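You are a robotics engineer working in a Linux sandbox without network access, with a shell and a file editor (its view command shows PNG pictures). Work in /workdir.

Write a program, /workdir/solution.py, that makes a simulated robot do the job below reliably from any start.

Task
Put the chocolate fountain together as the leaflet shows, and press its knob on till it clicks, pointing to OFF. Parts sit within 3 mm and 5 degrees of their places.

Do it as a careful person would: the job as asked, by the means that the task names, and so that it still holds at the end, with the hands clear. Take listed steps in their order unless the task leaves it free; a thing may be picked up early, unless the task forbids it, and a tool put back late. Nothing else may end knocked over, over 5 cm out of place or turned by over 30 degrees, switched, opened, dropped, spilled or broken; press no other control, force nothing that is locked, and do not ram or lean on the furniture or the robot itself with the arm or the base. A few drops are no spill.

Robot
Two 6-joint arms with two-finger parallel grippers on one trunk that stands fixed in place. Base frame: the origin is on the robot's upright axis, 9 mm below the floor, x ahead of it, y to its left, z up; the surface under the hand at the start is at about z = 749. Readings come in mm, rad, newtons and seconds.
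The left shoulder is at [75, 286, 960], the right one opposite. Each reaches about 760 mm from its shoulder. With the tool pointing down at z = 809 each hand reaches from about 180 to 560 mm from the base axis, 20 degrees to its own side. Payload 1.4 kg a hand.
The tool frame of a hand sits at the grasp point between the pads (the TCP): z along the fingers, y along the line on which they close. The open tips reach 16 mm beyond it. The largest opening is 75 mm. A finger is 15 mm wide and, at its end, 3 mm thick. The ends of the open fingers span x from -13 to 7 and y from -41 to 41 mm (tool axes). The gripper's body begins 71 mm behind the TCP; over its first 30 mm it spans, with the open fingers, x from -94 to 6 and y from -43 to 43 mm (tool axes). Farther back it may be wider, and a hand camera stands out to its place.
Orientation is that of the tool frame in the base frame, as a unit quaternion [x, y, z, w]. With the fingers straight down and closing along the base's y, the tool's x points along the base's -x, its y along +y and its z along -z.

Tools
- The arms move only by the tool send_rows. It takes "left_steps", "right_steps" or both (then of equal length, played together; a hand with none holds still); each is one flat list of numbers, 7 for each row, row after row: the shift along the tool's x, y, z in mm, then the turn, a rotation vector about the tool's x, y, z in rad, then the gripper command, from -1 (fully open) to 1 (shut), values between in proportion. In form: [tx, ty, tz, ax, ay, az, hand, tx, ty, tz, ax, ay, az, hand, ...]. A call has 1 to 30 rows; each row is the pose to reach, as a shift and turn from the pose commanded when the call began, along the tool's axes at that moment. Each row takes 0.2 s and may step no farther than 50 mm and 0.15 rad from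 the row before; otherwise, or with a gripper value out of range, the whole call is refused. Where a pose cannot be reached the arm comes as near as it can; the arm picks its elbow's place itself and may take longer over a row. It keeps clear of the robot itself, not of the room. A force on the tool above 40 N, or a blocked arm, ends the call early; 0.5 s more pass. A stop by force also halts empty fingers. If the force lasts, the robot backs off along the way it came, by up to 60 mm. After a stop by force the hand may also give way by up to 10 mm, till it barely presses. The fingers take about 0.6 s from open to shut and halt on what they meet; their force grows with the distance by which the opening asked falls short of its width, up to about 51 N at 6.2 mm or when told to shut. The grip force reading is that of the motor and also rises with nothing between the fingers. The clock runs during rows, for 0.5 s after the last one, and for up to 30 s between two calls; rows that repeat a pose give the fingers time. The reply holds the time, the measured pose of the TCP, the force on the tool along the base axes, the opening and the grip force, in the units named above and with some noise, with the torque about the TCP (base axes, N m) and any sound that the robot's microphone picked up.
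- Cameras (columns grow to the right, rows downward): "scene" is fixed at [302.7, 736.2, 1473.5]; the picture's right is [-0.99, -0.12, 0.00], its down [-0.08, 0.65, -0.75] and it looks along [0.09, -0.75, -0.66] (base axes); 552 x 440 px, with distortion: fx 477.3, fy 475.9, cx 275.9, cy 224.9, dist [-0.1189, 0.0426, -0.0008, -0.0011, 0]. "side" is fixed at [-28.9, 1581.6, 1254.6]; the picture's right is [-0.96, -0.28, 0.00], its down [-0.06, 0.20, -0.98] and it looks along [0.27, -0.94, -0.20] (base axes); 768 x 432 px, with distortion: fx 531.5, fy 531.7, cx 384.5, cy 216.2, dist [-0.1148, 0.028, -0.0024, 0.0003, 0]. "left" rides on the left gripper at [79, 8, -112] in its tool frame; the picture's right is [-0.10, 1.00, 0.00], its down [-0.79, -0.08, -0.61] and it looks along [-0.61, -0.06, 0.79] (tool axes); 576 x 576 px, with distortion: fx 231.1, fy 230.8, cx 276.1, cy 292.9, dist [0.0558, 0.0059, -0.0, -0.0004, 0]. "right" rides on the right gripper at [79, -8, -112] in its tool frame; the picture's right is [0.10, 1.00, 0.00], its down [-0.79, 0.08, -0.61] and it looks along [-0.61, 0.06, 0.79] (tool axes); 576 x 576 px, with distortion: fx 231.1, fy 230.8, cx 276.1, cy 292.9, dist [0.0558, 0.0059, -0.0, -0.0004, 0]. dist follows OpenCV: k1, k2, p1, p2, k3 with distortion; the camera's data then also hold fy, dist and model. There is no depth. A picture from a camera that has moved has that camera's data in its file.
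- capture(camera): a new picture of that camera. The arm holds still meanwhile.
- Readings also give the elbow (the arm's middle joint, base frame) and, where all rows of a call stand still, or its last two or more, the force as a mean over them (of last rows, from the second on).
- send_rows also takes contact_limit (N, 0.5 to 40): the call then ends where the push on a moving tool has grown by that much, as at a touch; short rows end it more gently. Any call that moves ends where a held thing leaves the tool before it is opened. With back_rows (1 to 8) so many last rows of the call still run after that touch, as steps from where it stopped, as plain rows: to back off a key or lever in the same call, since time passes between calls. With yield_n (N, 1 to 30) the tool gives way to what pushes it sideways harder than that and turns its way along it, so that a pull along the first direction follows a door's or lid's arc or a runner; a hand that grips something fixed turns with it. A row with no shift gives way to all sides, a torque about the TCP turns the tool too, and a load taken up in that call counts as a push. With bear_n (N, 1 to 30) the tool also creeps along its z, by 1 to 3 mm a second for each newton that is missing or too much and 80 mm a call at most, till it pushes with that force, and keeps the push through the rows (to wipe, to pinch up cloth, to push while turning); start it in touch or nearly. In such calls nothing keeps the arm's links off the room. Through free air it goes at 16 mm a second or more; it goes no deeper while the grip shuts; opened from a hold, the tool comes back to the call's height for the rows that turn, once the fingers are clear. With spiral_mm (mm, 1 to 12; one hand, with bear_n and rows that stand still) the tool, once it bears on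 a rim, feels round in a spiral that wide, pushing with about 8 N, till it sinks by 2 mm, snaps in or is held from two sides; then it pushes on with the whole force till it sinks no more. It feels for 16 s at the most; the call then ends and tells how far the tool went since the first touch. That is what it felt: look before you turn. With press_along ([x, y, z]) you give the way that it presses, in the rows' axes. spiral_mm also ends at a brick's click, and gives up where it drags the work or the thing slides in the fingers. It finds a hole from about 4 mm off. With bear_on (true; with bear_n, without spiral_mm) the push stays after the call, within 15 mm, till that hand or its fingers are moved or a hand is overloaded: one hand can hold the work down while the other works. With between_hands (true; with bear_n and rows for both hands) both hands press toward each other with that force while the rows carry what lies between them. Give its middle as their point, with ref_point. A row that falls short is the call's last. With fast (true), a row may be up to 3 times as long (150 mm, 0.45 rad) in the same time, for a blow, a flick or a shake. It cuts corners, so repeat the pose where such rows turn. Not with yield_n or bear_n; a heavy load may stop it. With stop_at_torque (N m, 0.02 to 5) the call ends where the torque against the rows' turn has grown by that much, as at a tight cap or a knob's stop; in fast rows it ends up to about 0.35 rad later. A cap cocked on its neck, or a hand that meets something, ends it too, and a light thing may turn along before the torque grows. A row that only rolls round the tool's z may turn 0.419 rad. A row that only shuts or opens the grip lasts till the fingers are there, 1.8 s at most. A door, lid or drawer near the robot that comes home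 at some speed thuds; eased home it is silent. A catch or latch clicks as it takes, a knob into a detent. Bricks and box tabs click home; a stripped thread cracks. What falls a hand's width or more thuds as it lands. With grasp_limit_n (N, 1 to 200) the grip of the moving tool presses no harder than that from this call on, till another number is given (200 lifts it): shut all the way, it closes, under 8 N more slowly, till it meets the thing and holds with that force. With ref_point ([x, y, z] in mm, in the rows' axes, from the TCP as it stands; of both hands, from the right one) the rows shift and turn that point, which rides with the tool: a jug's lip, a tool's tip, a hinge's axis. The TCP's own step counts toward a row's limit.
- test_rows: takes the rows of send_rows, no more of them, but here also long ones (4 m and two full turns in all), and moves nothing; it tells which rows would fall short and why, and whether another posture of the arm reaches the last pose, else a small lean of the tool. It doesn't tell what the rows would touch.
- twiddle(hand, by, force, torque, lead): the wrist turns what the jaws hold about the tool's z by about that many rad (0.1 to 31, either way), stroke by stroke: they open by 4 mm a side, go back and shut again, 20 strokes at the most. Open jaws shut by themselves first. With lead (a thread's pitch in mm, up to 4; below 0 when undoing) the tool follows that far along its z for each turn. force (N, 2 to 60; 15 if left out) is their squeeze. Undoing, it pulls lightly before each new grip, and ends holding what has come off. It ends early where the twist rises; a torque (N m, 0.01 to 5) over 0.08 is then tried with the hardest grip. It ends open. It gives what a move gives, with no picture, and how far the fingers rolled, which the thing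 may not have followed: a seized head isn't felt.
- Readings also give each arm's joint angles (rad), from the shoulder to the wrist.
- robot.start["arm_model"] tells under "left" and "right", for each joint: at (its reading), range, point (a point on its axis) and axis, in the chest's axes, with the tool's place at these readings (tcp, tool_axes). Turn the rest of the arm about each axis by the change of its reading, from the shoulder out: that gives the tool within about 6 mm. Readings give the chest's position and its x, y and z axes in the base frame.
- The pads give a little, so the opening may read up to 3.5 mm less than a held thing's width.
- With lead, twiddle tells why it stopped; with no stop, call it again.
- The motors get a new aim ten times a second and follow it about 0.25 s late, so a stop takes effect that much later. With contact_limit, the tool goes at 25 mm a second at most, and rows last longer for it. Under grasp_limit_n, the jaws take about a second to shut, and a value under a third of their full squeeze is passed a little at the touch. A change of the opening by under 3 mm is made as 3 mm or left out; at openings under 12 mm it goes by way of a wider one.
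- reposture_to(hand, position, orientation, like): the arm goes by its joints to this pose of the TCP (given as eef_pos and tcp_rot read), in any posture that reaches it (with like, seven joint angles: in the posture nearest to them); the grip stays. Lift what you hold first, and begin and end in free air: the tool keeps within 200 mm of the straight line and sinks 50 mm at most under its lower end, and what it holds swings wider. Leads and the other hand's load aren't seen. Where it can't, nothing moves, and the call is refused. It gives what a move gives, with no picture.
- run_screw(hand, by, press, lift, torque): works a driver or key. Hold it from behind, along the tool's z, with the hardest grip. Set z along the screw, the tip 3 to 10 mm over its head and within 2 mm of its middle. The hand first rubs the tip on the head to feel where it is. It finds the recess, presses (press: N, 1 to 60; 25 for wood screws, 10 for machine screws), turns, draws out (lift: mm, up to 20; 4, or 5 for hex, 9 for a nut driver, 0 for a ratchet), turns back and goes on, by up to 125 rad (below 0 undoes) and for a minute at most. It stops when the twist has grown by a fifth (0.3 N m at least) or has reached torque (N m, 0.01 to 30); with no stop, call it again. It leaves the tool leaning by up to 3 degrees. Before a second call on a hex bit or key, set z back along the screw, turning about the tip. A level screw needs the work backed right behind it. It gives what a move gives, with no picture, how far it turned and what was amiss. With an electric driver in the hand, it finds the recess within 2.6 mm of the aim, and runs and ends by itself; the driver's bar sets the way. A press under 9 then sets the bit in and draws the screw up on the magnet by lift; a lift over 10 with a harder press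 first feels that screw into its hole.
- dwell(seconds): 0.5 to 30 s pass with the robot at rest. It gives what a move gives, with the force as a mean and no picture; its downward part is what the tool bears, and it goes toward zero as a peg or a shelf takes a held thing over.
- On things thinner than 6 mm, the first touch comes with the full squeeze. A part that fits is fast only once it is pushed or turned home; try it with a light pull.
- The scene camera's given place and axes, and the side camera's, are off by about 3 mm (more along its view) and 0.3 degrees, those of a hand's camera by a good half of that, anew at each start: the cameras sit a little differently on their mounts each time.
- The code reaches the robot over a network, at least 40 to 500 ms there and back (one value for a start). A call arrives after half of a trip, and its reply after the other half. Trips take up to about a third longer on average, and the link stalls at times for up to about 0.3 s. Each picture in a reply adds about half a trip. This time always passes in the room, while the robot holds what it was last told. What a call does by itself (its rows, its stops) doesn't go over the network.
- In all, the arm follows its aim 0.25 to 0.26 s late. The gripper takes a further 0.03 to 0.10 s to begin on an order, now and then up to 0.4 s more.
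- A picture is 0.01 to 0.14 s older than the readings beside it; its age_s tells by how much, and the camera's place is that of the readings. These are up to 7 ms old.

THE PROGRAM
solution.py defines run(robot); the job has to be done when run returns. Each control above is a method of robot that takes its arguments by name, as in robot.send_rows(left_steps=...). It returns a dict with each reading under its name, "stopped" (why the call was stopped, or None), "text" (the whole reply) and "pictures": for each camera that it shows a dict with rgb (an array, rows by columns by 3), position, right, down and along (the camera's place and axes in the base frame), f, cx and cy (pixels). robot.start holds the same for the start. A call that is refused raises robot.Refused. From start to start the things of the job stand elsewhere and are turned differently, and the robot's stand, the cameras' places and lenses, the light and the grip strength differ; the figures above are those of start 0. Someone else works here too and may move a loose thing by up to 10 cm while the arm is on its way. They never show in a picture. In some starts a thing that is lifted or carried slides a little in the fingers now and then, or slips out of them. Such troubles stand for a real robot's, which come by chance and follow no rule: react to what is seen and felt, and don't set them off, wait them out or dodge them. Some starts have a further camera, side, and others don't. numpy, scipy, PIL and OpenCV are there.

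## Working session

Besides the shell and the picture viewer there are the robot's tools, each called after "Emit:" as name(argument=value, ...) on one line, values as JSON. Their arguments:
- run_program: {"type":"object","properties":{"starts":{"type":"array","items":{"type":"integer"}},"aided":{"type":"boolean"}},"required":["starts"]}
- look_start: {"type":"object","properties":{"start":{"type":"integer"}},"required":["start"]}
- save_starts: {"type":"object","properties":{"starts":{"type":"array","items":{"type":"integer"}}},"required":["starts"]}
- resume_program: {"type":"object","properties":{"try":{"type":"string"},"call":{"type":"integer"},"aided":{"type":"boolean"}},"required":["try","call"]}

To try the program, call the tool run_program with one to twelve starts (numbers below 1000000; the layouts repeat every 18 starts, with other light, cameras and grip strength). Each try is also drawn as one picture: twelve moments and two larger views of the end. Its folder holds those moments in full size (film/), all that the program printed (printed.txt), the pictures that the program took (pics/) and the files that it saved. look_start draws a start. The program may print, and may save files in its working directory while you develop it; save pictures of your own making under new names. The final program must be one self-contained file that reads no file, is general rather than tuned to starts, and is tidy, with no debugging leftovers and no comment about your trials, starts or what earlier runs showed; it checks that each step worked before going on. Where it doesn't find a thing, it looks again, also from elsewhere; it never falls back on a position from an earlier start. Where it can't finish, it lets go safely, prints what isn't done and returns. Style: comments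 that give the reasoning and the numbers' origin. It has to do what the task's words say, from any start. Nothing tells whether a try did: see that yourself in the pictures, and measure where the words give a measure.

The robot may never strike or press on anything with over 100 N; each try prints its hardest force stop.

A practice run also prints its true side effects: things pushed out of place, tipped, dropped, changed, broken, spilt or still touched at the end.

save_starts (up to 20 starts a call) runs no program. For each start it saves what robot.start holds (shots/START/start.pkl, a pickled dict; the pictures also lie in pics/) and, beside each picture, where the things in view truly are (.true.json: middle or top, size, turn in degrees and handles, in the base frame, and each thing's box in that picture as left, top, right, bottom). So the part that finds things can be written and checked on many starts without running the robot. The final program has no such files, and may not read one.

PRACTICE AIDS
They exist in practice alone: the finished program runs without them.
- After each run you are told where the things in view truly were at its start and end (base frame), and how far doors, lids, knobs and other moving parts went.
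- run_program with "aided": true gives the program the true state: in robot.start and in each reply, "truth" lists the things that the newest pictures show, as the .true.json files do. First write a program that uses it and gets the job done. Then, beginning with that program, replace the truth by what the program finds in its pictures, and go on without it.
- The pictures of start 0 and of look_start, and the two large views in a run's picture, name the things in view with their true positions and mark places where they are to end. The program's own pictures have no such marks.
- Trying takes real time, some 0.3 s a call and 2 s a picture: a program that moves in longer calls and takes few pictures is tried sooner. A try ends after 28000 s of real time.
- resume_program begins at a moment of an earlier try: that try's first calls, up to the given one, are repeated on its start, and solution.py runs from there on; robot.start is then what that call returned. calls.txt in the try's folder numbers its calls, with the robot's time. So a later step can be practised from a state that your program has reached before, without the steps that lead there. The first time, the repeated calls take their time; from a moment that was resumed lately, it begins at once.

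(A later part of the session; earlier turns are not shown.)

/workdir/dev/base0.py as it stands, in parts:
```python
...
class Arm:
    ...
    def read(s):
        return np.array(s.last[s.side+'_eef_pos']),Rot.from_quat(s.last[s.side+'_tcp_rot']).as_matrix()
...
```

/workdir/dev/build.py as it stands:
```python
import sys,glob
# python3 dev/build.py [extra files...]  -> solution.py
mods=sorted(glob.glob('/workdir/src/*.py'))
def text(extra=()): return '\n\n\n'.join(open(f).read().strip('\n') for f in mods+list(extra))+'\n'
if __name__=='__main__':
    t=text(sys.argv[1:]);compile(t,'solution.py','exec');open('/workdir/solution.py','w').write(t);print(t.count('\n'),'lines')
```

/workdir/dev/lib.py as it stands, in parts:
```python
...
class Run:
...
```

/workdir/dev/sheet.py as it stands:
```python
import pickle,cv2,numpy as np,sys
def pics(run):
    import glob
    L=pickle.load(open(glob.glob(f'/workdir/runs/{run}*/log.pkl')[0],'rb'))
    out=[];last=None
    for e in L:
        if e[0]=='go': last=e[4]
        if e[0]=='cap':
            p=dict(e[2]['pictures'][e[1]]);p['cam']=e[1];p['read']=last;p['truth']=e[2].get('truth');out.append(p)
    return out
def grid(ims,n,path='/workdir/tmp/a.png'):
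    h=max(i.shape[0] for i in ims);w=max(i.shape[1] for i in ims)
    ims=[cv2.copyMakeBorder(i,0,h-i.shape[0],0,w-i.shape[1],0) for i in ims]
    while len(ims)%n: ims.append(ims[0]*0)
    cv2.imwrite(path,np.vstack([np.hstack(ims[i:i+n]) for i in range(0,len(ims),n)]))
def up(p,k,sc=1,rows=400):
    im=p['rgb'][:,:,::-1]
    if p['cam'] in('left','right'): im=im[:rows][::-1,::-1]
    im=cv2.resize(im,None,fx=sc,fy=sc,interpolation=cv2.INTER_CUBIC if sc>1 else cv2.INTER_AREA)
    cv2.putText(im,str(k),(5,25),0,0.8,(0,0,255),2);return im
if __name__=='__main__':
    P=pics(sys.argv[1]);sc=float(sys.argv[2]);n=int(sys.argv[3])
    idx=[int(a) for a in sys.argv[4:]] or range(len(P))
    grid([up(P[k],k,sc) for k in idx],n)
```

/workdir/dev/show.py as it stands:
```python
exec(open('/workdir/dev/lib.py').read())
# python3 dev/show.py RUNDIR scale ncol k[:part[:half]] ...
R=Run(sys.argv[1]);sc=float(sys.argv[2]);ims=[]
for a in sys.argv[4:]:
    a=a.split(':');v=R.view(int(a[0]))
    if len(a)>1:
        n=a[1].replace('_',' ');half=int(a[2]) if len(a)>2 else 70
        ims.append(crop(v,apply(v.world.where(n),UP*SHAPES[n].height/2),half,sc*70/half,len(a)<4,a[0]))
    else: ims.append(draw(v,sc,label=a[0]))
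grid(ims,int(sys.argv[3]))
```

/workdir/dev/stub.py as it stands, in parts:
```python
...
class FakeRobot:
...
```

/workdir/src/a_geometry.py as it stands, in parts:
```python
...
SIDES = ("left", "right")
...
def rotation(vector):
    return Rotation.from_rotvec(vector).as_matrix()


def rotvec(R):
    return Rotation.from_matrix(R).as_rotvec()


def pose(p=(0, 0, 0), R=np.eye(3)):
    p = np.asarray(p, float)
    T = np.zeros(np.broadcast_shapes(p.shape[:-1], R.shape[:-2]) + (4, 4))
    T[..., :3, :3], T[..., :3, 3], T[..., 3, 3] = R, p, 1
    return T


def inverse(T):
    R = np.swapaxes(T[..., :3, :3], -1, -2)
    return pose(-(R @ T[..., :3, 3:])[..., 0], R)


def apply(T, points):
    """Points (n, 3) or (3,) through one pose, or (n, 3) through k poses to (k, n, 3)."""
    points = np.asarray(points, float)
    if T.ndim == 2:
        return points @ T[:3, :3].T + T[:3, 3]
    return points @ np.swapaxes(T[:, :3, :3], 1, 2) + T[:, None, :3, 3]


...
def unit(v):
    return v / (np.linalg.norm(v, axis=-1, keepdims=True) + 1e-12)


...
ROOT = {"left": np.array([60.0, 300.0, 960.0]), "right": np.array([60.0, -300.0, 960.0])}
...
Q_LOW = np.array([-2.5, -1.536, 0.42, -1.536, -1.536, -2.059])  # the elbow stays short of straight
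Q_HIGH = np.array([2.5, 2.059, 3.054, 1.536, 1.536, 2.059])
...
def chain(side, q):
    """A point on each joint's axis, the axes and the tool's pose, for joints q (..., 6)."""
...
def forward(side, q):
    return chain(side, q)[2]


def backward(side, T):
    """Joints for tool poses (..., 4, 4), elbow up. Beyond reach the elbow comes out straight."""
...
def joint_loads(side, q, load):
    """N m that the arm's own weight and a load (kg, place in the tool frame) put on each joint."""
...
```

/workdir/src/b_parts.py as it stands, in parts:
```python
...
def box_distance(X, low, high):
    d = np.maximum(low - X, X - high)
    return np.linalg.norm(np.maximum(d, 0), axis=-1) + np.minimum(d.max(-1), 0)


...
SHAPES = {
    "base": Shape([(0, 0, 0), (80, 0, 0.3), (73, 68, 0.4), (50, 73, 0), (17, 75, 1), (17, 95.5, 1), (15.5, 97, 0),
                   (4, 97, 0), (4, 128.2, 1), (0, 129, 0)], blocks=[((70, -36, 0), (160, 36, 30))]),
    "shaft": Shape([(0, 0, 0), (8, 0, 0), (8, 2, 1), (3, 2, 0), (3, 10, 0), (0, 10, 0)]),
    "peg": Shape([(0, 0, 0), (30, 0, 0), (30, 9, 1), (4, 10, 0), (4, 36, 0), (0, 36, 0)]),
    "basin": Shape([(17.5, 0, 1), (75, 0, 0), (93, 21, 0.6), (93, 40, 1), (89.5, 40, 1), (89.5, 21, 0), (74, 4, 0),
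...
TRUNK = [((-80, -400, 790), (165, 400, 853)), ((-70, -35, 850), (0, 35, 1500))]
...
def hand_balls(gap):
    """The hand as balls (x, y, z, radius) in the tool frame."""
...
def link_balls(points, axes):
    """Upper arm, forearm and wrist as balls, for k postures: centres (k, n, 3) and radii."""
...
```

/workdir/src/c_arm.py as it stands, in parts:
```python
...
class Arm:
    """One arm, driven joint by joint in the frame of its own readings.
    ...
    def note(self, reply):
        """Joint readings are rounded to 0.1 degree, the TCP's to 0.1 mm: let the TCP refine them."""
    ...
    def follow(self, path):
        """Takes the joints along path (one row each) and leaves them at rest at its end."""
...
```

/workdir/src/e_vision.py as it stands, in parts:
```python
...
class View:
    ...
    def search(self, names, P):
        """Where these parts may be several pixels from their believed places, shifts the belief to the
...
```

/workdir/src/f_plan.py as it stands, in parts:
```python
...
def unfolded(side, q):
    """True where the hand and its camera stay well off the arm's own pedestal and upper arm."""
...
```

```bash
cd /workdir; cat > dev/pr <<'E'
#!/bin/bash
# dev/pr RUNDIR N [width]: last N lines before the traceback/end
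grep -v '^$' /workdir/runs/$1/printed.txt | sed '/^Traceback/,$d' | tail -$2 | cut -c1-${3:-150}
E
chmod +x dev/pr; for s in 1 6; do echo == $s; dev/pr 018_start$s 26; done; for s in 3 7; do echo == $s; dev/pr 018_start$s 18;done; echo == 4;  dev/pr 018_start4 4; echo == 8; dev/pr 018_start8 14; grep -h MOVED runs/018*/printed.txt
```

```text
== 1
 327   947s look#109 right base:49/73 basin:32/23 knob:61/69  |
 329   950s look#110 right base:56/45 shaft:75/20 knob:55/81  |
 330   957s   ease right [ 0.  -0.7 -0.6]  trim [ 0.  1. -0.  0.  3.  2.] F [ 0.5 -0.6 -0.6]
 331          gap 0 -> 10.9
 333   961s look#111 right base:47/41 knob:56/73  |
 333   961s FIT knob right p45 y0 w12 cpu 112
 338   974s look#112 right base:52/106 peg:66/32 basin:48/98 knob:54/75  |
 339   974s look#113 left base:49/132 basin:74/169 lati:56/65 meti:44/25 knob:61/34  |
 341   986s   ease right [-0.7 -0.4  0.4] rel [-0.5 -0.5 16.4] lean 0.2 yaw -0.1 trim [-1. -3.  0.  3. -1.  1.] F [-1.7 -0.4 -0.1]
 342   986s look#114 right base:49/118 peg:78/35 basin:23/42 knob:60/75  |
 343   986s look#115 left base:53/130 basin:77/169 lati:59/65 meti:52/25 knob:62/35  |
 344   992s   ease right [ 0.4  0.2 -0.3] rel [ 0.4  0.3 15.7] lean 0.1 yaw -0.3 trim [ 0. -1. -2.  4. -2.  0.] F [ 1.1  1.7 -1. ]
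 345   995s   ease right [0.3 0.1 0.3] rel [ 0.3  0.1 13.3] lean 0.1 yaw -0.4 trim [ 0. -1. -2.  4. -2.  0.] F [ 0.4  0.1 -1. ]
 346   995s look#116 right base:46/119 peg:70/35 basin:37/43 knob:65/75  |
 347   995s look#117 left base:49/127 basin:77/169 lati:58/65 meti:52/25 knob:53/35  |
 348  1000s   ease right [-0.1 -0.1  2. ] rel [-0.1 -0.1  2. ] lean 0.3 yaw -0.6 trim [ 0. -1. -2.  4. -2.  0.] F [-2.1 -1.   3. ]
 349  1003s   ease right [-0.  -0.2  1.9] rel [-0.  -0.2  1.9] lean 0.3 yaw -0.7 trim [ 0. -1. -2.  4. -2.  0.] F [-3.2  0.5  3. ]
 349  1003s PRESS knob right p45 y0 w12 cpu 114
press 3 [-1.4 -1.2  3.7] [-0.9  1.1 -0.4  0.1  0.1  0.1] [ 3.1 -0.1  0.7  1.7 -1.2  2.2] 10.9
press 6 [-0.6  0.6  5.4] [-1.5  0.9 -1.   0.2  0.3  0. ] [ 1.6  0.7  0.1  4.8 -3.4  4.3] 10.9
press 9 [-0.7  0.3  8.4] [-2.3  0.7 -1.7  0.1  0.6  0.1] [ 1.4  1.4 -0.7  9.6 -4.9  4.6] 10.9
press 12 [-0.8  0.3  9. ] [-4.   0.8 -3.1  0.2  1.   0.2] [ 1.6  3.   0.4 13.5 -8.3  5.6] 10.9
   [call 354 send_rows ['heard: snap'] None ]
press 15 [ 0.   1.  12.2] [-4.7  1.6 -4.8  0.2  1.2  0.2] [ 3.2  9.3 -0.4 12.3 -9.8  7.9] 10.9
   [call 355 send_rows ["right hand out of reach, approached as far as the arm can: row 1 (row 1: the arm would meet the robot's body; short by 5.0 mm
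   !! Trouble the right arm was stopped: out of reach
== 6
 335  1027s   ease left [0.8 0.4 0.3]  trim [ 0.  0. -1.  3. -2.  2.] F [-1.4 -0.1 -1.3]
 336          gap 0 -> 10.9
 338  1031s look#111 left peg:86/20 knob:60/73  |
 338  1031s FIT knob left p40 y0 w12 cpu 114
 343  1046s look#112 left base:64/107 peg:73/26 basin:72/92 knob:61/73  |
 344  1046s look#113 right base:57/134 basin:53/70 lati:70/94 meti:79/24 knob:57/33  |
 346  1058s   ease left [ 0.1 -1.  -0.5] rel [-0.4 -0.9 15.5] lean 0.0 yaw -0.3 trim [-1.  1. -0. -2.  1.  2.] F [-0.1 -1.  -0.5]
 347  1058s look#114 left base:43/115 peg:72/30 basin:37/41 knob:64/73  |
 348  1058s look#115 right base:54/134 basin:56/70 lati:68/93 meti:79/24 knob:60/38  |
 349  1064s   ease left [ 0.1 -0.4  0.6] rel [-0.1 -0.4 16.6] lean 0.3 yaw 1.0 trim [ 0.  1. -1. -1.  0.  2.] F [-1.7  0.9 -1. ]
 350  1068s   ease left [-0.4 -0.8 -0.5] rel [-0.7 -0.4 12.5] lean 0.3 yaw 1.0 trim [ 0.  1. -1. -1.  0.  2.] F [ 0.8 -1.7  0. ]
 351  1068s look#116 left base:42/114 peg:75/26 basin:44/42 knob:64/73  |
 352  1068s look#117 right base:58/134 basin:55/70 lati:70/93 meti:79/24 knob:61/36  |
 353  1074s   ease left [ 0.3 -0.   1.9] rel [ 0.3 -0.2  1.9] lean 0.5 yaw 1.0 trim [ 0.  1. -1. -1.  0.  2.] F [-1.2  1.4  0.2]
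 354  1076s   ease left [ 0.3 -0.2  1.8] rel [ 0.1 -0.3  1.8] lean 0.5 yaw 1.0 trim [ 0.  1. -1. -1.  0.  2.] F [-1.8  1.4  1.3]
 354  1076s PRESS knob left p40 y0 w12 cpu 115
press 3 [-0.5  1.7  2.4] [-0.9 -0.1 -0.4 -0.2  0.1 -0. ] [ 0.2 -1.9  3.6 -1.7  3.4 -0.1] 10.9
press 6 [0.6 0.2 4.1] [-1.4 -0.  -0.9 -0.2  0.2 -0.1] [ 0.9 -1.2  4.2 -1.5  5.8  0.2] 10.9
press 9 [-1.8  1.2  8.1] [-2.1 -0.9 -1.6 -0.1  0.7 -0.3] [-0.8  3.8 -2.   6.5  9.1  1. ] 10.9
press 12 [ 1.5 -0.5 10.4] [-2.4 -0.6 -2.  -0.2  0.8 -0.2] [ 1.4  4.1 -1.6  7.1 12.1  1.5] 10.9
press 15 [ 0.4 -0.5 13.7] [-3.8 -0.8 -2.9 -0.1  1.2 -0.4] [-1.1  6.9 -2.8 12.2 13.3  1.4] 10.9
   [call 360 send_rows ['heard: snap'] None ]
press 18 [-0.3 -0.3 15.3] [-3.9 -0.  -4.1 -0.   1.2 -0.2] [ 0.9 10.9 -1.4  8.3 12.9  0.5] 11.2
   [call 361 send_rows ["left hand out of reach, approached as far as the arm can: row 1 (row 1: the arm would meet the robot's body; short by 6.0 mm 
   ** MOVED at call 365 base [428. 249. 808.] -> [424. 250. 808.] tilt 1
   !! Trouble the left arm was stopped: out of reach
== 3
      find basin:0.80@306,319 base:0.62@412,140
   3     8s look#0 left base:77/175 basin:100/114  |
   6    19s look#1 right base:68/158 basin:96/175  |
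   8    24s look#2 right base:93/49 basin:86/134  |
  10    27s look#3 right base:71/50  |
  12    31s look#4 right base:87/143 basin:90/60  |
  14    34s look#5 right base:75/133 basin:100/84  |
  17    43s look#6 left base:81/150 basin:98/186  |
  19    47s look#7 left base:69/126 basin:100/29  |
  21    51s look#8 left base:67/126 basin:98/188  |
  23    54s look#9 left base:63/71 basin:100/44  |
      find basin:0.88@306,323 smti:0.80@517,364 meti:0.74@429,-46 base:0.68@412,145 lati:0.62@343,-261
      find knob:0.68@248,-25 peg:0.60@612,-86 shtu:0.60@322,-79 lotu:0.49@540,192 metu:0.48@561,16 crown:0.34@341,-379
      find basin:0.87@306,323 smti:0.80@517,364 meti:0.75@429,-46 base:0.68@411,146 lati:0.65@342,-259
      find knob:0.65@247,-24 shtu:0.59@322,-78 peg:0.59@611,-85 lotu:0.47@540,193 metu:0.47@561,16 crown:0.33@704,-63
      find basin:0.87@306,324 smti:0.80@517,365 meti:0.74@428,-45 base:0.68@411,146 lati:0.66@342,-259
      find knob:0.65@247,-24 shtu:0.59@321,-77 peg:0.58@611,-85 lotu:0.48@540,193 metu:0.47@561,16 crown:0.33@704,-62
   !! Trouble not found: crown
== 7
      find basin:0.80@438,326 base:0.60@492,14
   3    10s look#0 left base:77/138 basin:98/143  |
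   6    20s look#1 right base:66/130 basin:61/161  |
   8    26s look#2 right base:60/115  |
  10    30s look#3 right   |
  12    35s look#4 right base:74/132 basin:58/98  |
  14    38s look#5 right base:64/126 basin:67/41  |
  17    47s look#6 left base:75/131 basin:94/96  |
  19    51s look#7 left base:68/137  |
  21    55s look#8 left base:69/82 basin:86/177  |
  23    58s look#9 left base:72/85 basin:96/76  |
      find basin:0.83@437,328 smti:0.72@581,244 meti:0.67@506,-230 base:0.67@489,14 lati:0.62@317,-238
      find peg:0.63@641,-260 knob:0.60@480,155 lotu:0.51@579,145 shtu:0.49@624,-96 crown:0.45@675,160 metu:0.37@666,39
      find basin:0.83@436,328 smti:0.74@581,244 meti:0.70@504,-229 base:0.68@488,15 lati:0.63@316,-237
      find peg:0.63@641,-260 knob:0.62@480,155 lotu:0.52@579,145 shtu:0.50@624,-96 crown:0.46@675,161 metu:0.38@666,39
      find basin:0.83@436,328 smti:0.74@580,244 meti:0.69@503,-229 base:0.68@488,15 lati:0.62@316,-237
      find peg:0.63@641,-260 knob:0.62@480,155 lotu:0.52@579,145 shtu:0.50@624,-96 crown:0.46@674,161 metu:0.38@666,39
   !! Trouble not found: medium tube
== 4
 129   388s look#43 right lati:76/151 meti:70/22  |
 131   391s look#44 right lati:70/170  |
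   [call 132 send_rows ["right hand out of reach, approached as far as the arm can: row 5 (row 5: the arm would meet the robot's body; short by 5.0 mm
   !! Trouble the right arm was stopped: out of reach
== 8
 132   388s   ease left [-0.3 -0.5  4.4] rel [  0.4  -0.6 151. ] lean 0.5 trim [ 0.  4. -0. -4. -2.  0.] F [ 0.6  0.  -1.8]
 133   388s look#45 left lotu:62/97  |
 134   388s look#46 right basin:92/40 lotu:67/65 smti:93/43  |
 135   393s   ease left [-0.5  0.3  4.4] rel [ -0.1   0.2 138.8] lean 0.4 trim [ 0.  4. -0. -4. -2.  0.] F [-0.5  0.6 -1.2]
 136   399s   ease left [-0.3  0.5  5.9] rel [ -0.    0.4 112.4] lean 0.7 trim [ 0.  4. -0. -4. -2.  0.] F [-3.5  3.1 -2.7]
 137   404s   ease left [0.2 0.1 3.6] rel [  0.5   0.1 121. ] lean 0.4 trim [ 0.  4. -0. -4. -2.  0.] F [ 0.2 -0.4 -2.2]
 138   404s look#47 left lotu:66/97 meti:92/21  |
 139   404s look#48 right basin:94/34 lotu:55/59 smti:93/43  |
 140   409s   ease left [ 1.2 -1.   6. ] rel [  1.8  -0.6 112.6] lean 0.7 trim [ 0.  4. -0. -4. -2.  0.] F [-0.5  0.3 -1.9]
 141   414s   ease left [-0.6  0.3 -1.1] rel [ -0.3   0.1 116.5] lean 0.2 trim [ 0.  4. -0. -4. -2.  0.] F [ 0.2  0.  -1.6]
 142   414s look#49 left lotu:66/98 meti:90/33  |
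 143   414s look#50 right basin:100/32 lotu:58/58 smti:93/43  |
 144   418s   ease left [-0.5 -0.1  5.5] rel [ -0.1  -0.3 112.1] lean 0.5 trim [ 0.  4. -0. -4. -2.  0.] F [ 0.4 -1.6  0.3]
   !! Trouble the long tube does not go on
   ** MOVED at call 32 basin [298. 133. 755.] -> [302. 136. 756.] tilt 0
   ** MOVED at call 31 basin [265. 370. 763.] -> [270. 373. 763.] tilt 0
   ** MOVED at call 365 base [428. 249. 808.] -> [424. 250. 808.] tilt 1
   ** MOVED at call 32 basin [461. 135. 756.] -> [461. 141. 756.] tilt 1
```

```bash
cd /workdir; dev/pr 018_start8 42 | head -28; python3 dev/show.py 018_start8 3 3 49:long_tube:150 50:long_tube:90 50:long_tube:90:n 38:auger:120 30:auger:120 29:auger:160; cat > tmp/r4.py <<'E'
exec(open('/workdir/dev/lib.py').read())
import re
for r in sys.argv[1:]:
    R=Run(r);L=[e for e in R.log if e[0]=='go']
    for e in L:
        if 'out of reach' in e[4]['text']: print(r,e[3],[l for l in e[4]['text'].split('\n') if 'out of reach' in l][0][60:420])
E
python3 tmp/r4.py 018_start1 018_start4 018_start6
```

```text
 101   289s look#34 left base:60/46 basin:48/48 lotu:67/114 smti:89/98  |
 103   292s look#35 left base:53/32 basin:52/35 lotu:74/105 smti:80/66  |
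 104   299s   ease left [0.8 1.9 0.2]  trim [ 2. -0.  1. -0. -1. -1.] F [-1.   0.5 -0.3]
 105   303s   ease left [1.2 0.5 1.3]  trim [ 0. -1. -2.  3. -1.  0.] F [-0.2  0.   0.5]
 106   308s   ease left [-0.3  0.8  0. ]  trim [ 0. -2. -0.  2. -2. -1.] F [-0.9  0.2  0.6]
 107          gap 0 -> 33.3
 109   312s look#36 left base:40/29 basin:66/31 lotu:73/96  |
 109   312s FIT long tube left p70 y0.0 w34 cpu 88
 111   323s   ease left [ 1.5 -0.1  0.1] rel [  3.1   0.6 218.1] lean 0.1 trim [ 0.  2. -2. -1. -2. -1.] F [-3.6  3.5 -5.5]
 113   326s look#37 left lotu:61/96  |
 114   326s look#38 right basin:92/40 auger:54/22 lotu:57/71 smti:92/43  |
 115   331s   ease left [ 1.5  0.1 -3.1] rel [  2.9   0.9 215. ] lean 0.3 trim [ 0.  6. -4. -1. -2. -0.] F [ 2.  -2.3 -1.5]
 116   336s   ease left [0.2 0.6 0.2] rel [  1.5   1.1 218.2] lean 0.1 trim [ 0.  4. -0. -4. -2.  0.] F [ 0.7 -1.5 -0.4]
 117   342s   ease left [ 0.5 -1.3  3.5] rel [  2.2  -0.7 193.7] lean 0.3 trim [ 0.  4. -0. -4. -2.  0.] F [ 2.  -2.7 -0.9]
 118   348s   ease left [-0.2  0.2  1.5] rel [  0.6   0.3 163.8] lean 0.2 trim [ 0.  4. -0. -4. -2.  0.] F [ 0.9 -2.  -0.7]
 119   354s   ease left [2.2 1.6 6.3] rel [  2.1   2.1 140.7] lean 0.7 trim [ 0.  4. -0. -4. -2.  0.] F [ 3.8 -3.2  1.6]
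 120   358s   ease left [1.  0.2 5.1] rel [  1.4   0.4 150.8] lean 0.4 trim [ 0.  4. -0. -4. -2.  0.] F [ 0.6 -0.1 -1.5]
 121   358s look#39 left lotu:63/97  |
 122   358s look#40 right basin:92/40 lotu:66/65 smti:92/43  |
 123   364s   ease left [ 1.2 -0.3  7.7] rel [  1.6   0.  142.2] lean 0.7 trim [ 0.  4. -0. -4. -2.  0.] F [-0.3  0.6 -1.7]
 124   368s   ease left [ 0.1 -0.3  3.9] rel [  0.6  -0.2 151. ] lean 0.4 trim [ 0.  4. -0. -4. -2.  0.] F [-0.1 -0.2 -1.4]
 125   368s look#41 left lotu:60/97  |
 126   368s look#42 right basin:92/40 lotu:68/65 smti:93/43  |
 127   374s   ease left [0.7 0.1 7.2] rel [  1.1   0.3 141.7] lean 0.8 trim [ 0.  4. -0. -4. -2.  0.] F [-2.7  3.4 -2.5]
 128   378s   ease left [0.2 0.  4.2] rel [  0.7   0.1 150.9] lean 0.5 trim [ 0.  4. -0. -4. -2.  0.] F [ 0.2  0.1 -1.5]
 129   378s look#43 left lotu:64/97  |
 130   378s look#44 right basin:92/40 lotu:66/65 smti:93/43  |
 131   383s   ease left [-0.3 -0.5  7.2] rel [  0.3  -0.6 141.6] lean 0.7 trim [ 0.  4. -0. -4. -2.  0.] F [-2.2  1.3 -1.9]
018_start1 355 ow 1 (row 1: the arm would meet the robot's body; short by 5.0 mm and 0.017 rad)
018_start4 132 ow 5 (row 5: the arm would meet the robot's body; short by 5.0 mm and 0.052 rad)
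018_start6 361 w 1 (row 1: the arm would meet the robot's body; short by 6.0 mm and 0.017 rad)
```

View /workdir/tmp/a.png

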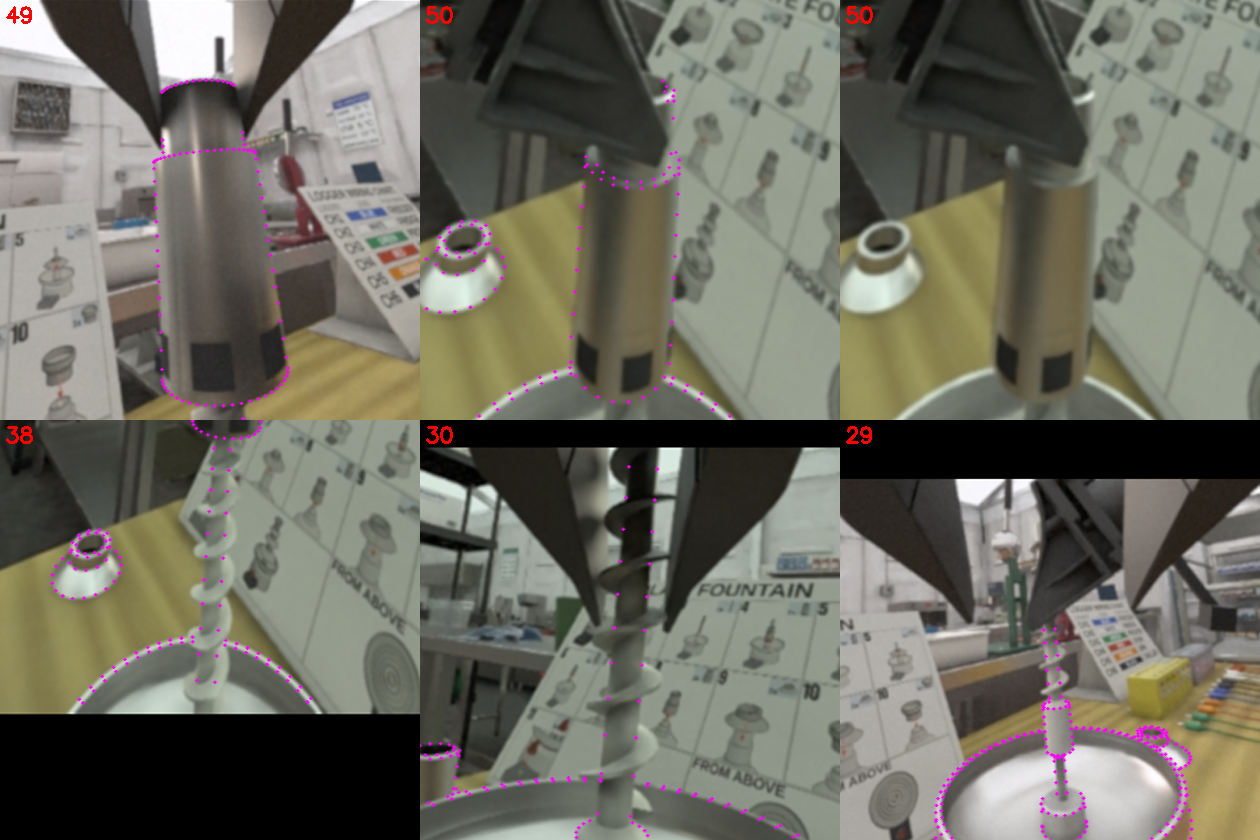

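```bash
cd /workdir && cat > dev/aims.py <<'E'
exec(open('/workdir/dev/lib.py').read())
def calls(r):
    R=Run(r);A={s:Arm(FakeRobot(R.start),s) for s in SIDES};T={s:forward(s,A[s].q) for s in SIDES};out=[]
    for e in R.log:
        if e[0]!='go': continue
        if e[1]=='reposture_to': T[e[2]['hand']]=pose(e[2]['position'],Rotation.from_quat(e[2]['orientation']).as_matrix());continue
        s='left' if 'left_steps' in e[2] else 'right';rows=np.reshape(e[2][s+'_steps'],(-1,7));P=T[s]@pose(rows[:,:3],rotation(rows[:,3:6]));T[s]=P[-1]
        q0=A[s].q;A[s].note(e[4]);st=R.state[max(k for k in R.state if k<e[3])]
        out.append(dict(run=r,n=e[3],side=s,aims=backward(s,P),q0=q0,q=A[s].q,held=st[4][0] if rows[-1,6]==1 and st[4] else None,tag=st[3],text=e[4]['text'],F=A[s].force))
    return out
if __name__=='__main__':
    C=sum([calls(os.path.basename(d)) for a in sys.argv[1:] for d in sorted(glob.glob(f'/workdir/runs/{a}'))],[]);pickle.dump(C,open('/workdir/tmp/calls.pkl','wb'));print(len(C))
E
python3 dev/aims.py '018*'; cat > tmp/r5.py <<'E'
exec(open('/workdir/dev/lib.py').read())
import re
C=pickle.load(open('/workdir/tmp/calls.pkl','rb'))
def trunk(c):
    p,a,T=chain(c['side'],c['aims']);B=hand_balls(40);ce,ra=link_balls(p,a);X=np.concatenate([apply(T,B[:,:3]),ce],1);d=box_distance(X,*np.array(TRUNK[0]))-np.r_[B[:,3],ra]
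    return d.min(1),d.argmin(1)-len(B),X[np.arange(len(d)),d.argmin(1)]
for c in C:
    d,i,X=trunk(c);m=re.search(r'row (\d+) \(',c['text'])
    if m: k=int(m[1])-1;print('FAIL',c['run'],c['n'],d[max(k-2,0):k+1],i[k],X[k],c['aims'][k])
    elif d.min()<22: print('ok',c['run'],c['n'],round(d.min()),i[d.argmin()],X[d.argmin()])
D=[]
for c in C:
    a=c['aims']
    if len(a)>=4 and np.allclose((a[-2]-a[-1])[1:],Arm.SHAKE[1:],atol=1e-3) and c['tag']!='press':
        own=joint_loads(c['side'],c['q'],Arm.EMPTY);l=joint_loads(c['side'],c['q'],(SHAPES[c['held']].kg,np.zeros(3)))-own if c['held'] else 0*own
        sw=sum(np.abs(a[-1::-2]-a[-1]).max(1)<1e-4)
        if c['held'] not in('basin',): D.append((own,l,1000*(c['q']-a[-1]),1000*(a[-1]-c['q0']),sw,len(a),c['held'] is not None))
own,l,e,mv,sw,n,h=(np.array(x) for x in zip(*D));free=(sw>=9)|((sw*2==n)&(sw>5))
np.set_printoptions(precision=2)
for j in range(1,6):
  for nm,m in(('free',free),('short',~free)):
    X=np.c_[np.ones(len(e)),own[:,j],l[:,j]*1000/Arm.STIFFNESS[j],np.tanh(mv[:,j]/15)][m];y=e[m,j];k=np.abs(y-X[:,2])<16
    b=np.linalg.lstsq(X[k],y[k],rcond=None)[0];r=(y-X@b)[k];o=X[k,1];hi=o>np.median(o)
    print('j',j+1,nm,k.sum(),'const/own/load/dir',b,'own range',np.percentile(o,[5,50,95]),'sd lo/hi',r[~hi].std().round(1),r[hi].std().round(1))
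E
python3 tmp/r5.py
```

```text
688
ok 018_start1 353 12 -3 [ 191.6 -207.6  817.1]
ok 018_start1 354 1 -3 [ 180.1 -212.   817.7]
FAIL 018_start1 355 [-8.2] -3 [ 171.3 -215.7  818.8] [ 0.4  0.3  2.7 -0.2  0.3  0.5]
ok 018_start1 360 -10 -3 [ 169.7 -216.2  818.9]
ok 018_start4 130 22 -63 [ 194.2 -396.5  856.4]
FAIL 018_start4 132 [25.9 24.8 22.6] -63 [ 195.1 -402.3  854.5] [-0.2  0.1  2.6  0.5  0.7  1.8]
ok 018_start6 357 21 -1 [201.  125.5 840.9]
ok 018_start6 358 14 -1 [193.4 128.  839.8]
ok 018_start6 359 6 -1 [185.9 130.5 839. ]
ok 018_start6 360 -1 -1 [178.5 132.9 838.5]
FAIL 018_start6 361 [-8.3] -1 [171.2 135.4 838.3] [-0.6  0.3  2.5  0.3 -0.5 -1.1]
ok 018_start6 366 6 -1 [178.8 134.1 868.3]
j 2 free 100 const/own/load/dir [ 5.42 -0.48  1.14 -0.9 ] own range [ 5.02  7.54 13.53] sd lo/hi 2.1 3.1
j 2 short 135 const/own/load/dir [ 3.2  -0.3   0.95 -1.29] own range [ 4.7   6.17 10.66] sd lo/hi 2.8 4.2
j 3 free 100 const/own/load/dir [-1.56  0.48  1.1  -1.45] own range [3.67 5.94 6.75] sd lo/hi 2.8 2.8
j 3 short 136 const/own/load/dir [-3.04  0.7   1.   -1.23] own range [4.9  6.45 6.74] sd lo/hi 3.3 3.5
j 4 free 99 const/own/load/dir [-7.36  6.05  0.77 -2.63] own range [0.74 1.55 1.67] sd lo/hi 3.3 3.1
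j 4 short 134 const/own/load/dir [ 1.59 -2.08  0.8  -7.28] own range [1.33 1.58 1.68] sd lo/hi 4.3 5.5
j 5 free 101 const/own/load/dir [-0.97  7.07  0.62 -0.86] own range [-0.32 -0.    0.21] sd lo/hi 2.0 1.4
j 5 short 136 const/own/load/dir [-0.55 -7.35  1.91 -3.02] own range [-0.05  0.    0.01] sd lo/hi 1.6 1.5
j 6 free 100 const/own/load/dir [ 0.28  0.   -0.02 -0.85] own range [-0.  0.  0.] sd lo/hi 1.4 1.3
j 6 short 136 const/own/load/dir [ 0.23 -0.   -1.92 -1.58] own range [-0.  0.  0.] sd lo/hi 1.4 1.2
```

```bash
cd /workdir && cat > tmp/e12.py <<'E'
def run(robot):
    import re
    rng=np.random.default_rng(1);out=[];B=hand_balls(75)
    for side in SIDES:
        A=Arm(robot,side);mid=np.array([0,0.2,1.7,0.6,0,0]);A.follow(np.linspace(A.q,mid,10)[1:])
        def model(q):
            p,a,T=chain(side,q);ce,ra=link_balls(p,a);X=np.concatenate([apply(T,B[:,:3]),ce[:,-3:]],1);r=np.r_[B[:,3],ra[-3:]]
            ped=(np.linalg.norm(np.maximum(X-ROOT[side],[-np.inf,-np.inf,0]),axis=2)-r).min(1)
            sh,al=p[:,1:2],unit(p[:,2:3]-p[:,1:2]);up=(np.linalg.norm(X-sh-al*np.clip(((X-sh)*al).sum(2,keepdims=True),0,264),axis=2)-r).min(1)
            return (box_distance(X,*np.array(TRUNK[0]))-r).min(1),ped,up
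        n=0
        while n<170:
            a=rng.uniform([-.9,-.5,1.6,-1.2,-1.4,-2],[.9,.8,3,1.5,1.4,2])
            if n%5==4:
                a=rng.uniform([-.3,0,1.,-.8,-.8,-2],[.3,.5,1.8,.8,.8,2]);b=a.copy();b[3:5]=rng.choice([-1,1],2)*rng.uniform([.6,1.2],1.5)
            else: b=np.clip(a+rng.normal(size=6)*[.05,.15,.15,.2,.2,.2],Q_LOW+.02,Q_HIGH-.02)
            Q=np.vstack([np.linspace(mid,a,9)[1:],np.linspace(a,b,23)[1:]]);t,ped,up=model(Q)
            if t.min()<15 or min(ped[:8].min(),up[:8].min())<105 or (n%5!=4 and min(ped[-1],up[-1])>45): continue
            S=inverse(forward(side,A.aim))@forward(side,Q);n+=1
            try: r=robot.test_rows(**{side+'_steps':np.c_[S[:,:3,3],rotvec(S[:,:3,:3]),-np.ones(30)].ravel().tolist()})
            except robot.Refused as e: print(e);continue
            out.append((side,Q,r['text']))
    pickle.dump(out,open('probe.pkl','wb'));print('\n'*3000)
E
python3 dev/build.py dev/hooks.py dev/stub.py tmp/e12.py
```

```text
1617 lines
```

Emit:
run_program(starts=[2], aided=true)

```text
start 2: the program ran to its end; ended at 373 s after 342 calls; force stops 0; side effects: none; picture: runs/019_start2/film.png
truly, at the start (base frame, mm): fountain base middle [418.0, -2.0, 795.0], turned 99.0 degrees; fountain basin middle [293.0, 198.0, 750.0], turned -75.0 degrees; long column tube middle [492.0, 156.0, 780.0], turned 101.0 degrees; large fountain tier middle [372.0, -357.0, 748.0], turned 10.0 degrees; medium column tube middle [367.0, -144.0, 768.0], turned -81.0 degrees; medium fountain tier middle [527.0, -219.0, 746.0], turned -139.0 degrees; short column tube middle [600.0, -10.0, 760.0], turned -100.0 degrees; small fountain tier middle [512.0, 269.0, 744.0], turned 41.0 degrees; fountain crown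 middle [584.0, 137.0, 748.0], turned -71.0 degrees; fountain auger middle [686.0, -250.0, 836.0], turned -67.0 degrees; fountain knob middle [294.0, -187.0, 742.0], turned -67.0 degrees
truly, at the end (base frame, mm): fountain base middle [418.0, -2.0, 795.0], turned 99.0 degrees; fountain basin middle [293.0, 198.0, 750.0], turned -75.0 degrees; long column tube middle [492.0, 156.0, 780.0], turned 101.0 degrees; large fountain tier middle [372.0, -357.0, 748.0], turned 10.0 degrees; medium column tube middle [367.0, -144.0, 768.0], turned -81.0 degrees; medium fountain tier middle [527.0, -219.0, 746.0], turned -139.0 degrees; short column tube middle [600.0, -10.0, 760.0], turned -100.0 degrees; small fountain tier middle [512.0, 269.0, 744.0], turned 41.0 degrees; fountain crown middle [584.0, 137.0, 748.0], turned -71.0 degrees; fountain auger middle [686.0, -250.0, 836.0], turned -67.0 degrees; fountain knob middle [294.0, -187.0, 742.0], turned -67.0 degrees; green plug middle [594.0, -463.0, 738.0], turned -79.0 degrees; drying peg middle [686.0, -250.0, 748.0], turned -67.0 degrees; green lead middle [464.0, -516.0, 733.0]; fountain leaflet middle [754.0, 146.0, 863.0], turned -77.0 degrees; green plug middle [604.0, -514.0, 738.0], turned -79.0 degrees
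```

```bash
cd /workdir && cat > tmp/r6.py <<'E'
exec(open('/workdir/dev/lib.py').read())
import re,collections
P=pickle.load(open('/workdir/runs/019_start2/probe.pkl','rb'))
print(collections.Counter(re.sub(r'[-\d.]+','#',t)[:120] for _,_,t in P).most_common(5))
B=hand_balls(75);ok=[];bad=[]
def feat(side,q):
    p,a,T=chain(side,q);ce,ra=link_balls(p,a);X=np.concatenate([apply(T,B[:,:3]),ce[:,-3:]],1);r=np.r_[B[:,3],ra[-3:]]
    ped=(np.linalg.norm(np.maximum(X-ROOT[side],[-np.inf,-np.inf,0]),axis=2)-r)
    sh,al=p[:,1:2],unit(p[:,2:3]-p[:,1:2]);up=(np.linalg.norm(X-sh-al*np.clip(((X-sh)*al).sum(2,keepdims=True),0,264),axis=2)-r)
    sh,al=p[:,2:3],unit(p[:,3:4]-p[:,2:3]);fo=(np.linalg.norm(X-sh-al*np.clip(((X-sh)*al).sum(2,keepdims=True),0,252),axis=2)-r)[:,:-3]
    return np.c_[ped.min(1),ped.argmin(1)-len(B),up.min(1),up.argmin(1)-len(B),fo.min(1),unfolded(side,q),X[np.arange(len(q)),ped.argmin(1),2],q]
for side,Q,t in P:
    m=re.search(r'rows? (\d+)',t) if 'short' in t or 'out of reach' in t else None;k=int(m[1])-1 if m else 30;F=feat(side,Q)
    ok+=list(F[:k])
    if m: bad.append(F[k])
ok=np.array(ok);bad=np.array(bad);print(len(ok),len(bad));print(bad[np.argsort(-np.minimum(bad[:,0],bad[:,2]))][:22])
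print('bad pct',np.percentile(np.minimum(bad[:,0],bad[:,2]),[10,50,90]),'ok min',np.percentile(ok[:,[0,2,4]],[0,1,5],axis=0))
print(feat('right',np.array([[-.2,.1,2.6,.5,.7,1.8]])))
E
python3 tmp/r6.py
```

```text
[('every row is in reach', 186), ("left hand would fall short: row # (row #: the arm would meet the robot's body; short by # mm and # rad; no clear posture", 16), ("right hand would fall short: row #, # (row #: the arm would meet the robot's body; short by # mm and # rad; no clear pos", 16), ("right hand would fall short: row #, #, #, #, # (row #: the arm would meet the robot's body; short by # mm and # rad; no ", 15), ("left hand would fall short: row #, # (row #: the arm would meet the robot's body; short by # mm and # rad; no clear post", 12)]
9500 154
[[ 429.5    0.   210.2    0.    40.8    1.  1339.2   -0.1    0.1    1.2   -0.5    1.1    1.9]
 [ 355.5    0.   209.6    2.    40.8    1.  1198.5    0.2    0.2    1.7   -1.2    1.1    1.9]
 [ 376.     0.   208.1    2.    41.     1.  1167.2   -0.1    0.4    1.6   -1.3   -1.2   -1.9]
 [  67.6  -33.    61.6  -33.    39.1    1.   928.4   -0.6   -0.3    2.8    1.     0.9   -1.9]
 [  61.6   -3.    64.2   -2.    41.2    0.   905.5    0.9    0.6    2.5    0.6   -1.2   -0.1]
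 [  71.3  -38.    57.9  -38.    37.8    1.   936.3   -0.4   -0.2    2.5    1.3    0.7   -1.3]
 [  73.9  -39.    56.8  -39.    37.     1.   952.6   -0.5   -0.6    2.6    1.1   -0.6    1.8]
 [  71.3  -40.    56.3  -40.    38.5    1.   954.5    0.2   -0.5    2.6    1.3    0.8   -1. ]
 [  74.   -38.    56.1  -38.    36.2    1.   947.2    0.5   -0.4    2.5    1.1    0.4   -1.8]
 [  71.8  -39.    55.8  -39.    37.2    1.   943.4   -0.2    0.2    2.4    1.4   -0.7    1.2]
 [  65.   -47.    55.4  -27.    39.4    1.   944.9   -0.7   -0.4    2.7    1.3   -1.     0.6]
 [  74.1  -39.    55.   -39.    37.     1.   955.3   -0.3   -0.2    2.5    1.3   -0.6    1.3]
 [  66.8  -38.    54.6  -33.    39.1    1.   960.9   -0.6   -0.3    2.6    1.4    0.9   -1.3]
 [  65.9  -56.    53.8  -40.    36.9    1.   926.8   -0.4    0.2    2.5    1.4    0.6   -1. ]
 [  71.9  -38.    53.5  -38.    36.     1.   987.7    0.6   -0.7    2.4    1.3    0.4   -1.5]
 [  74.4  -56.    52.8  -56.    34.7    1.   992.2    0.6   -0.2    2.3    1.5    0.2   -2. ]
 [  69.9  -57.    52.5  -43.    36.3    1.   937.1    0.2    0.     2.4    1.5   -0.6    0.8]
 [  58.7  -39.    52.   -37.    38.4    1.   915.9    0.4   -0.7    2.8    1.1   -0.8    1.3]
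 [  69.   -38.    51.9  -38.    37.4    1.   946.9   -0.6   -0.1    2.5    1.4    0.7   -1.1]
 [  66.   -57.    51.5  -39.    36.6    1.   935.1    0.8    0.1    2.4    1.4   -0.6    1.2]
 [  70.3  -56.    51.4  -58.    35.6    1.   945.9   -0.5    0.     2.4    1.4    0.3   -1.4]
 [  67.7  -57.    50.7  -57.    35.1    1.   996.8    0.5   -0.6    2.4    1.4   -0.2    1.7]]
bad pct [34.5 43.5 52.7] ok min [[26.  29.  34.3]
 [54.4 42.7 35. ]
 [67.3 49.5 35.4]]
[[147.9 -55.  135.7   0.   37.8   1.  841.7  -0.2   0.1   2.6   0.5   0.7   1.8]]
```

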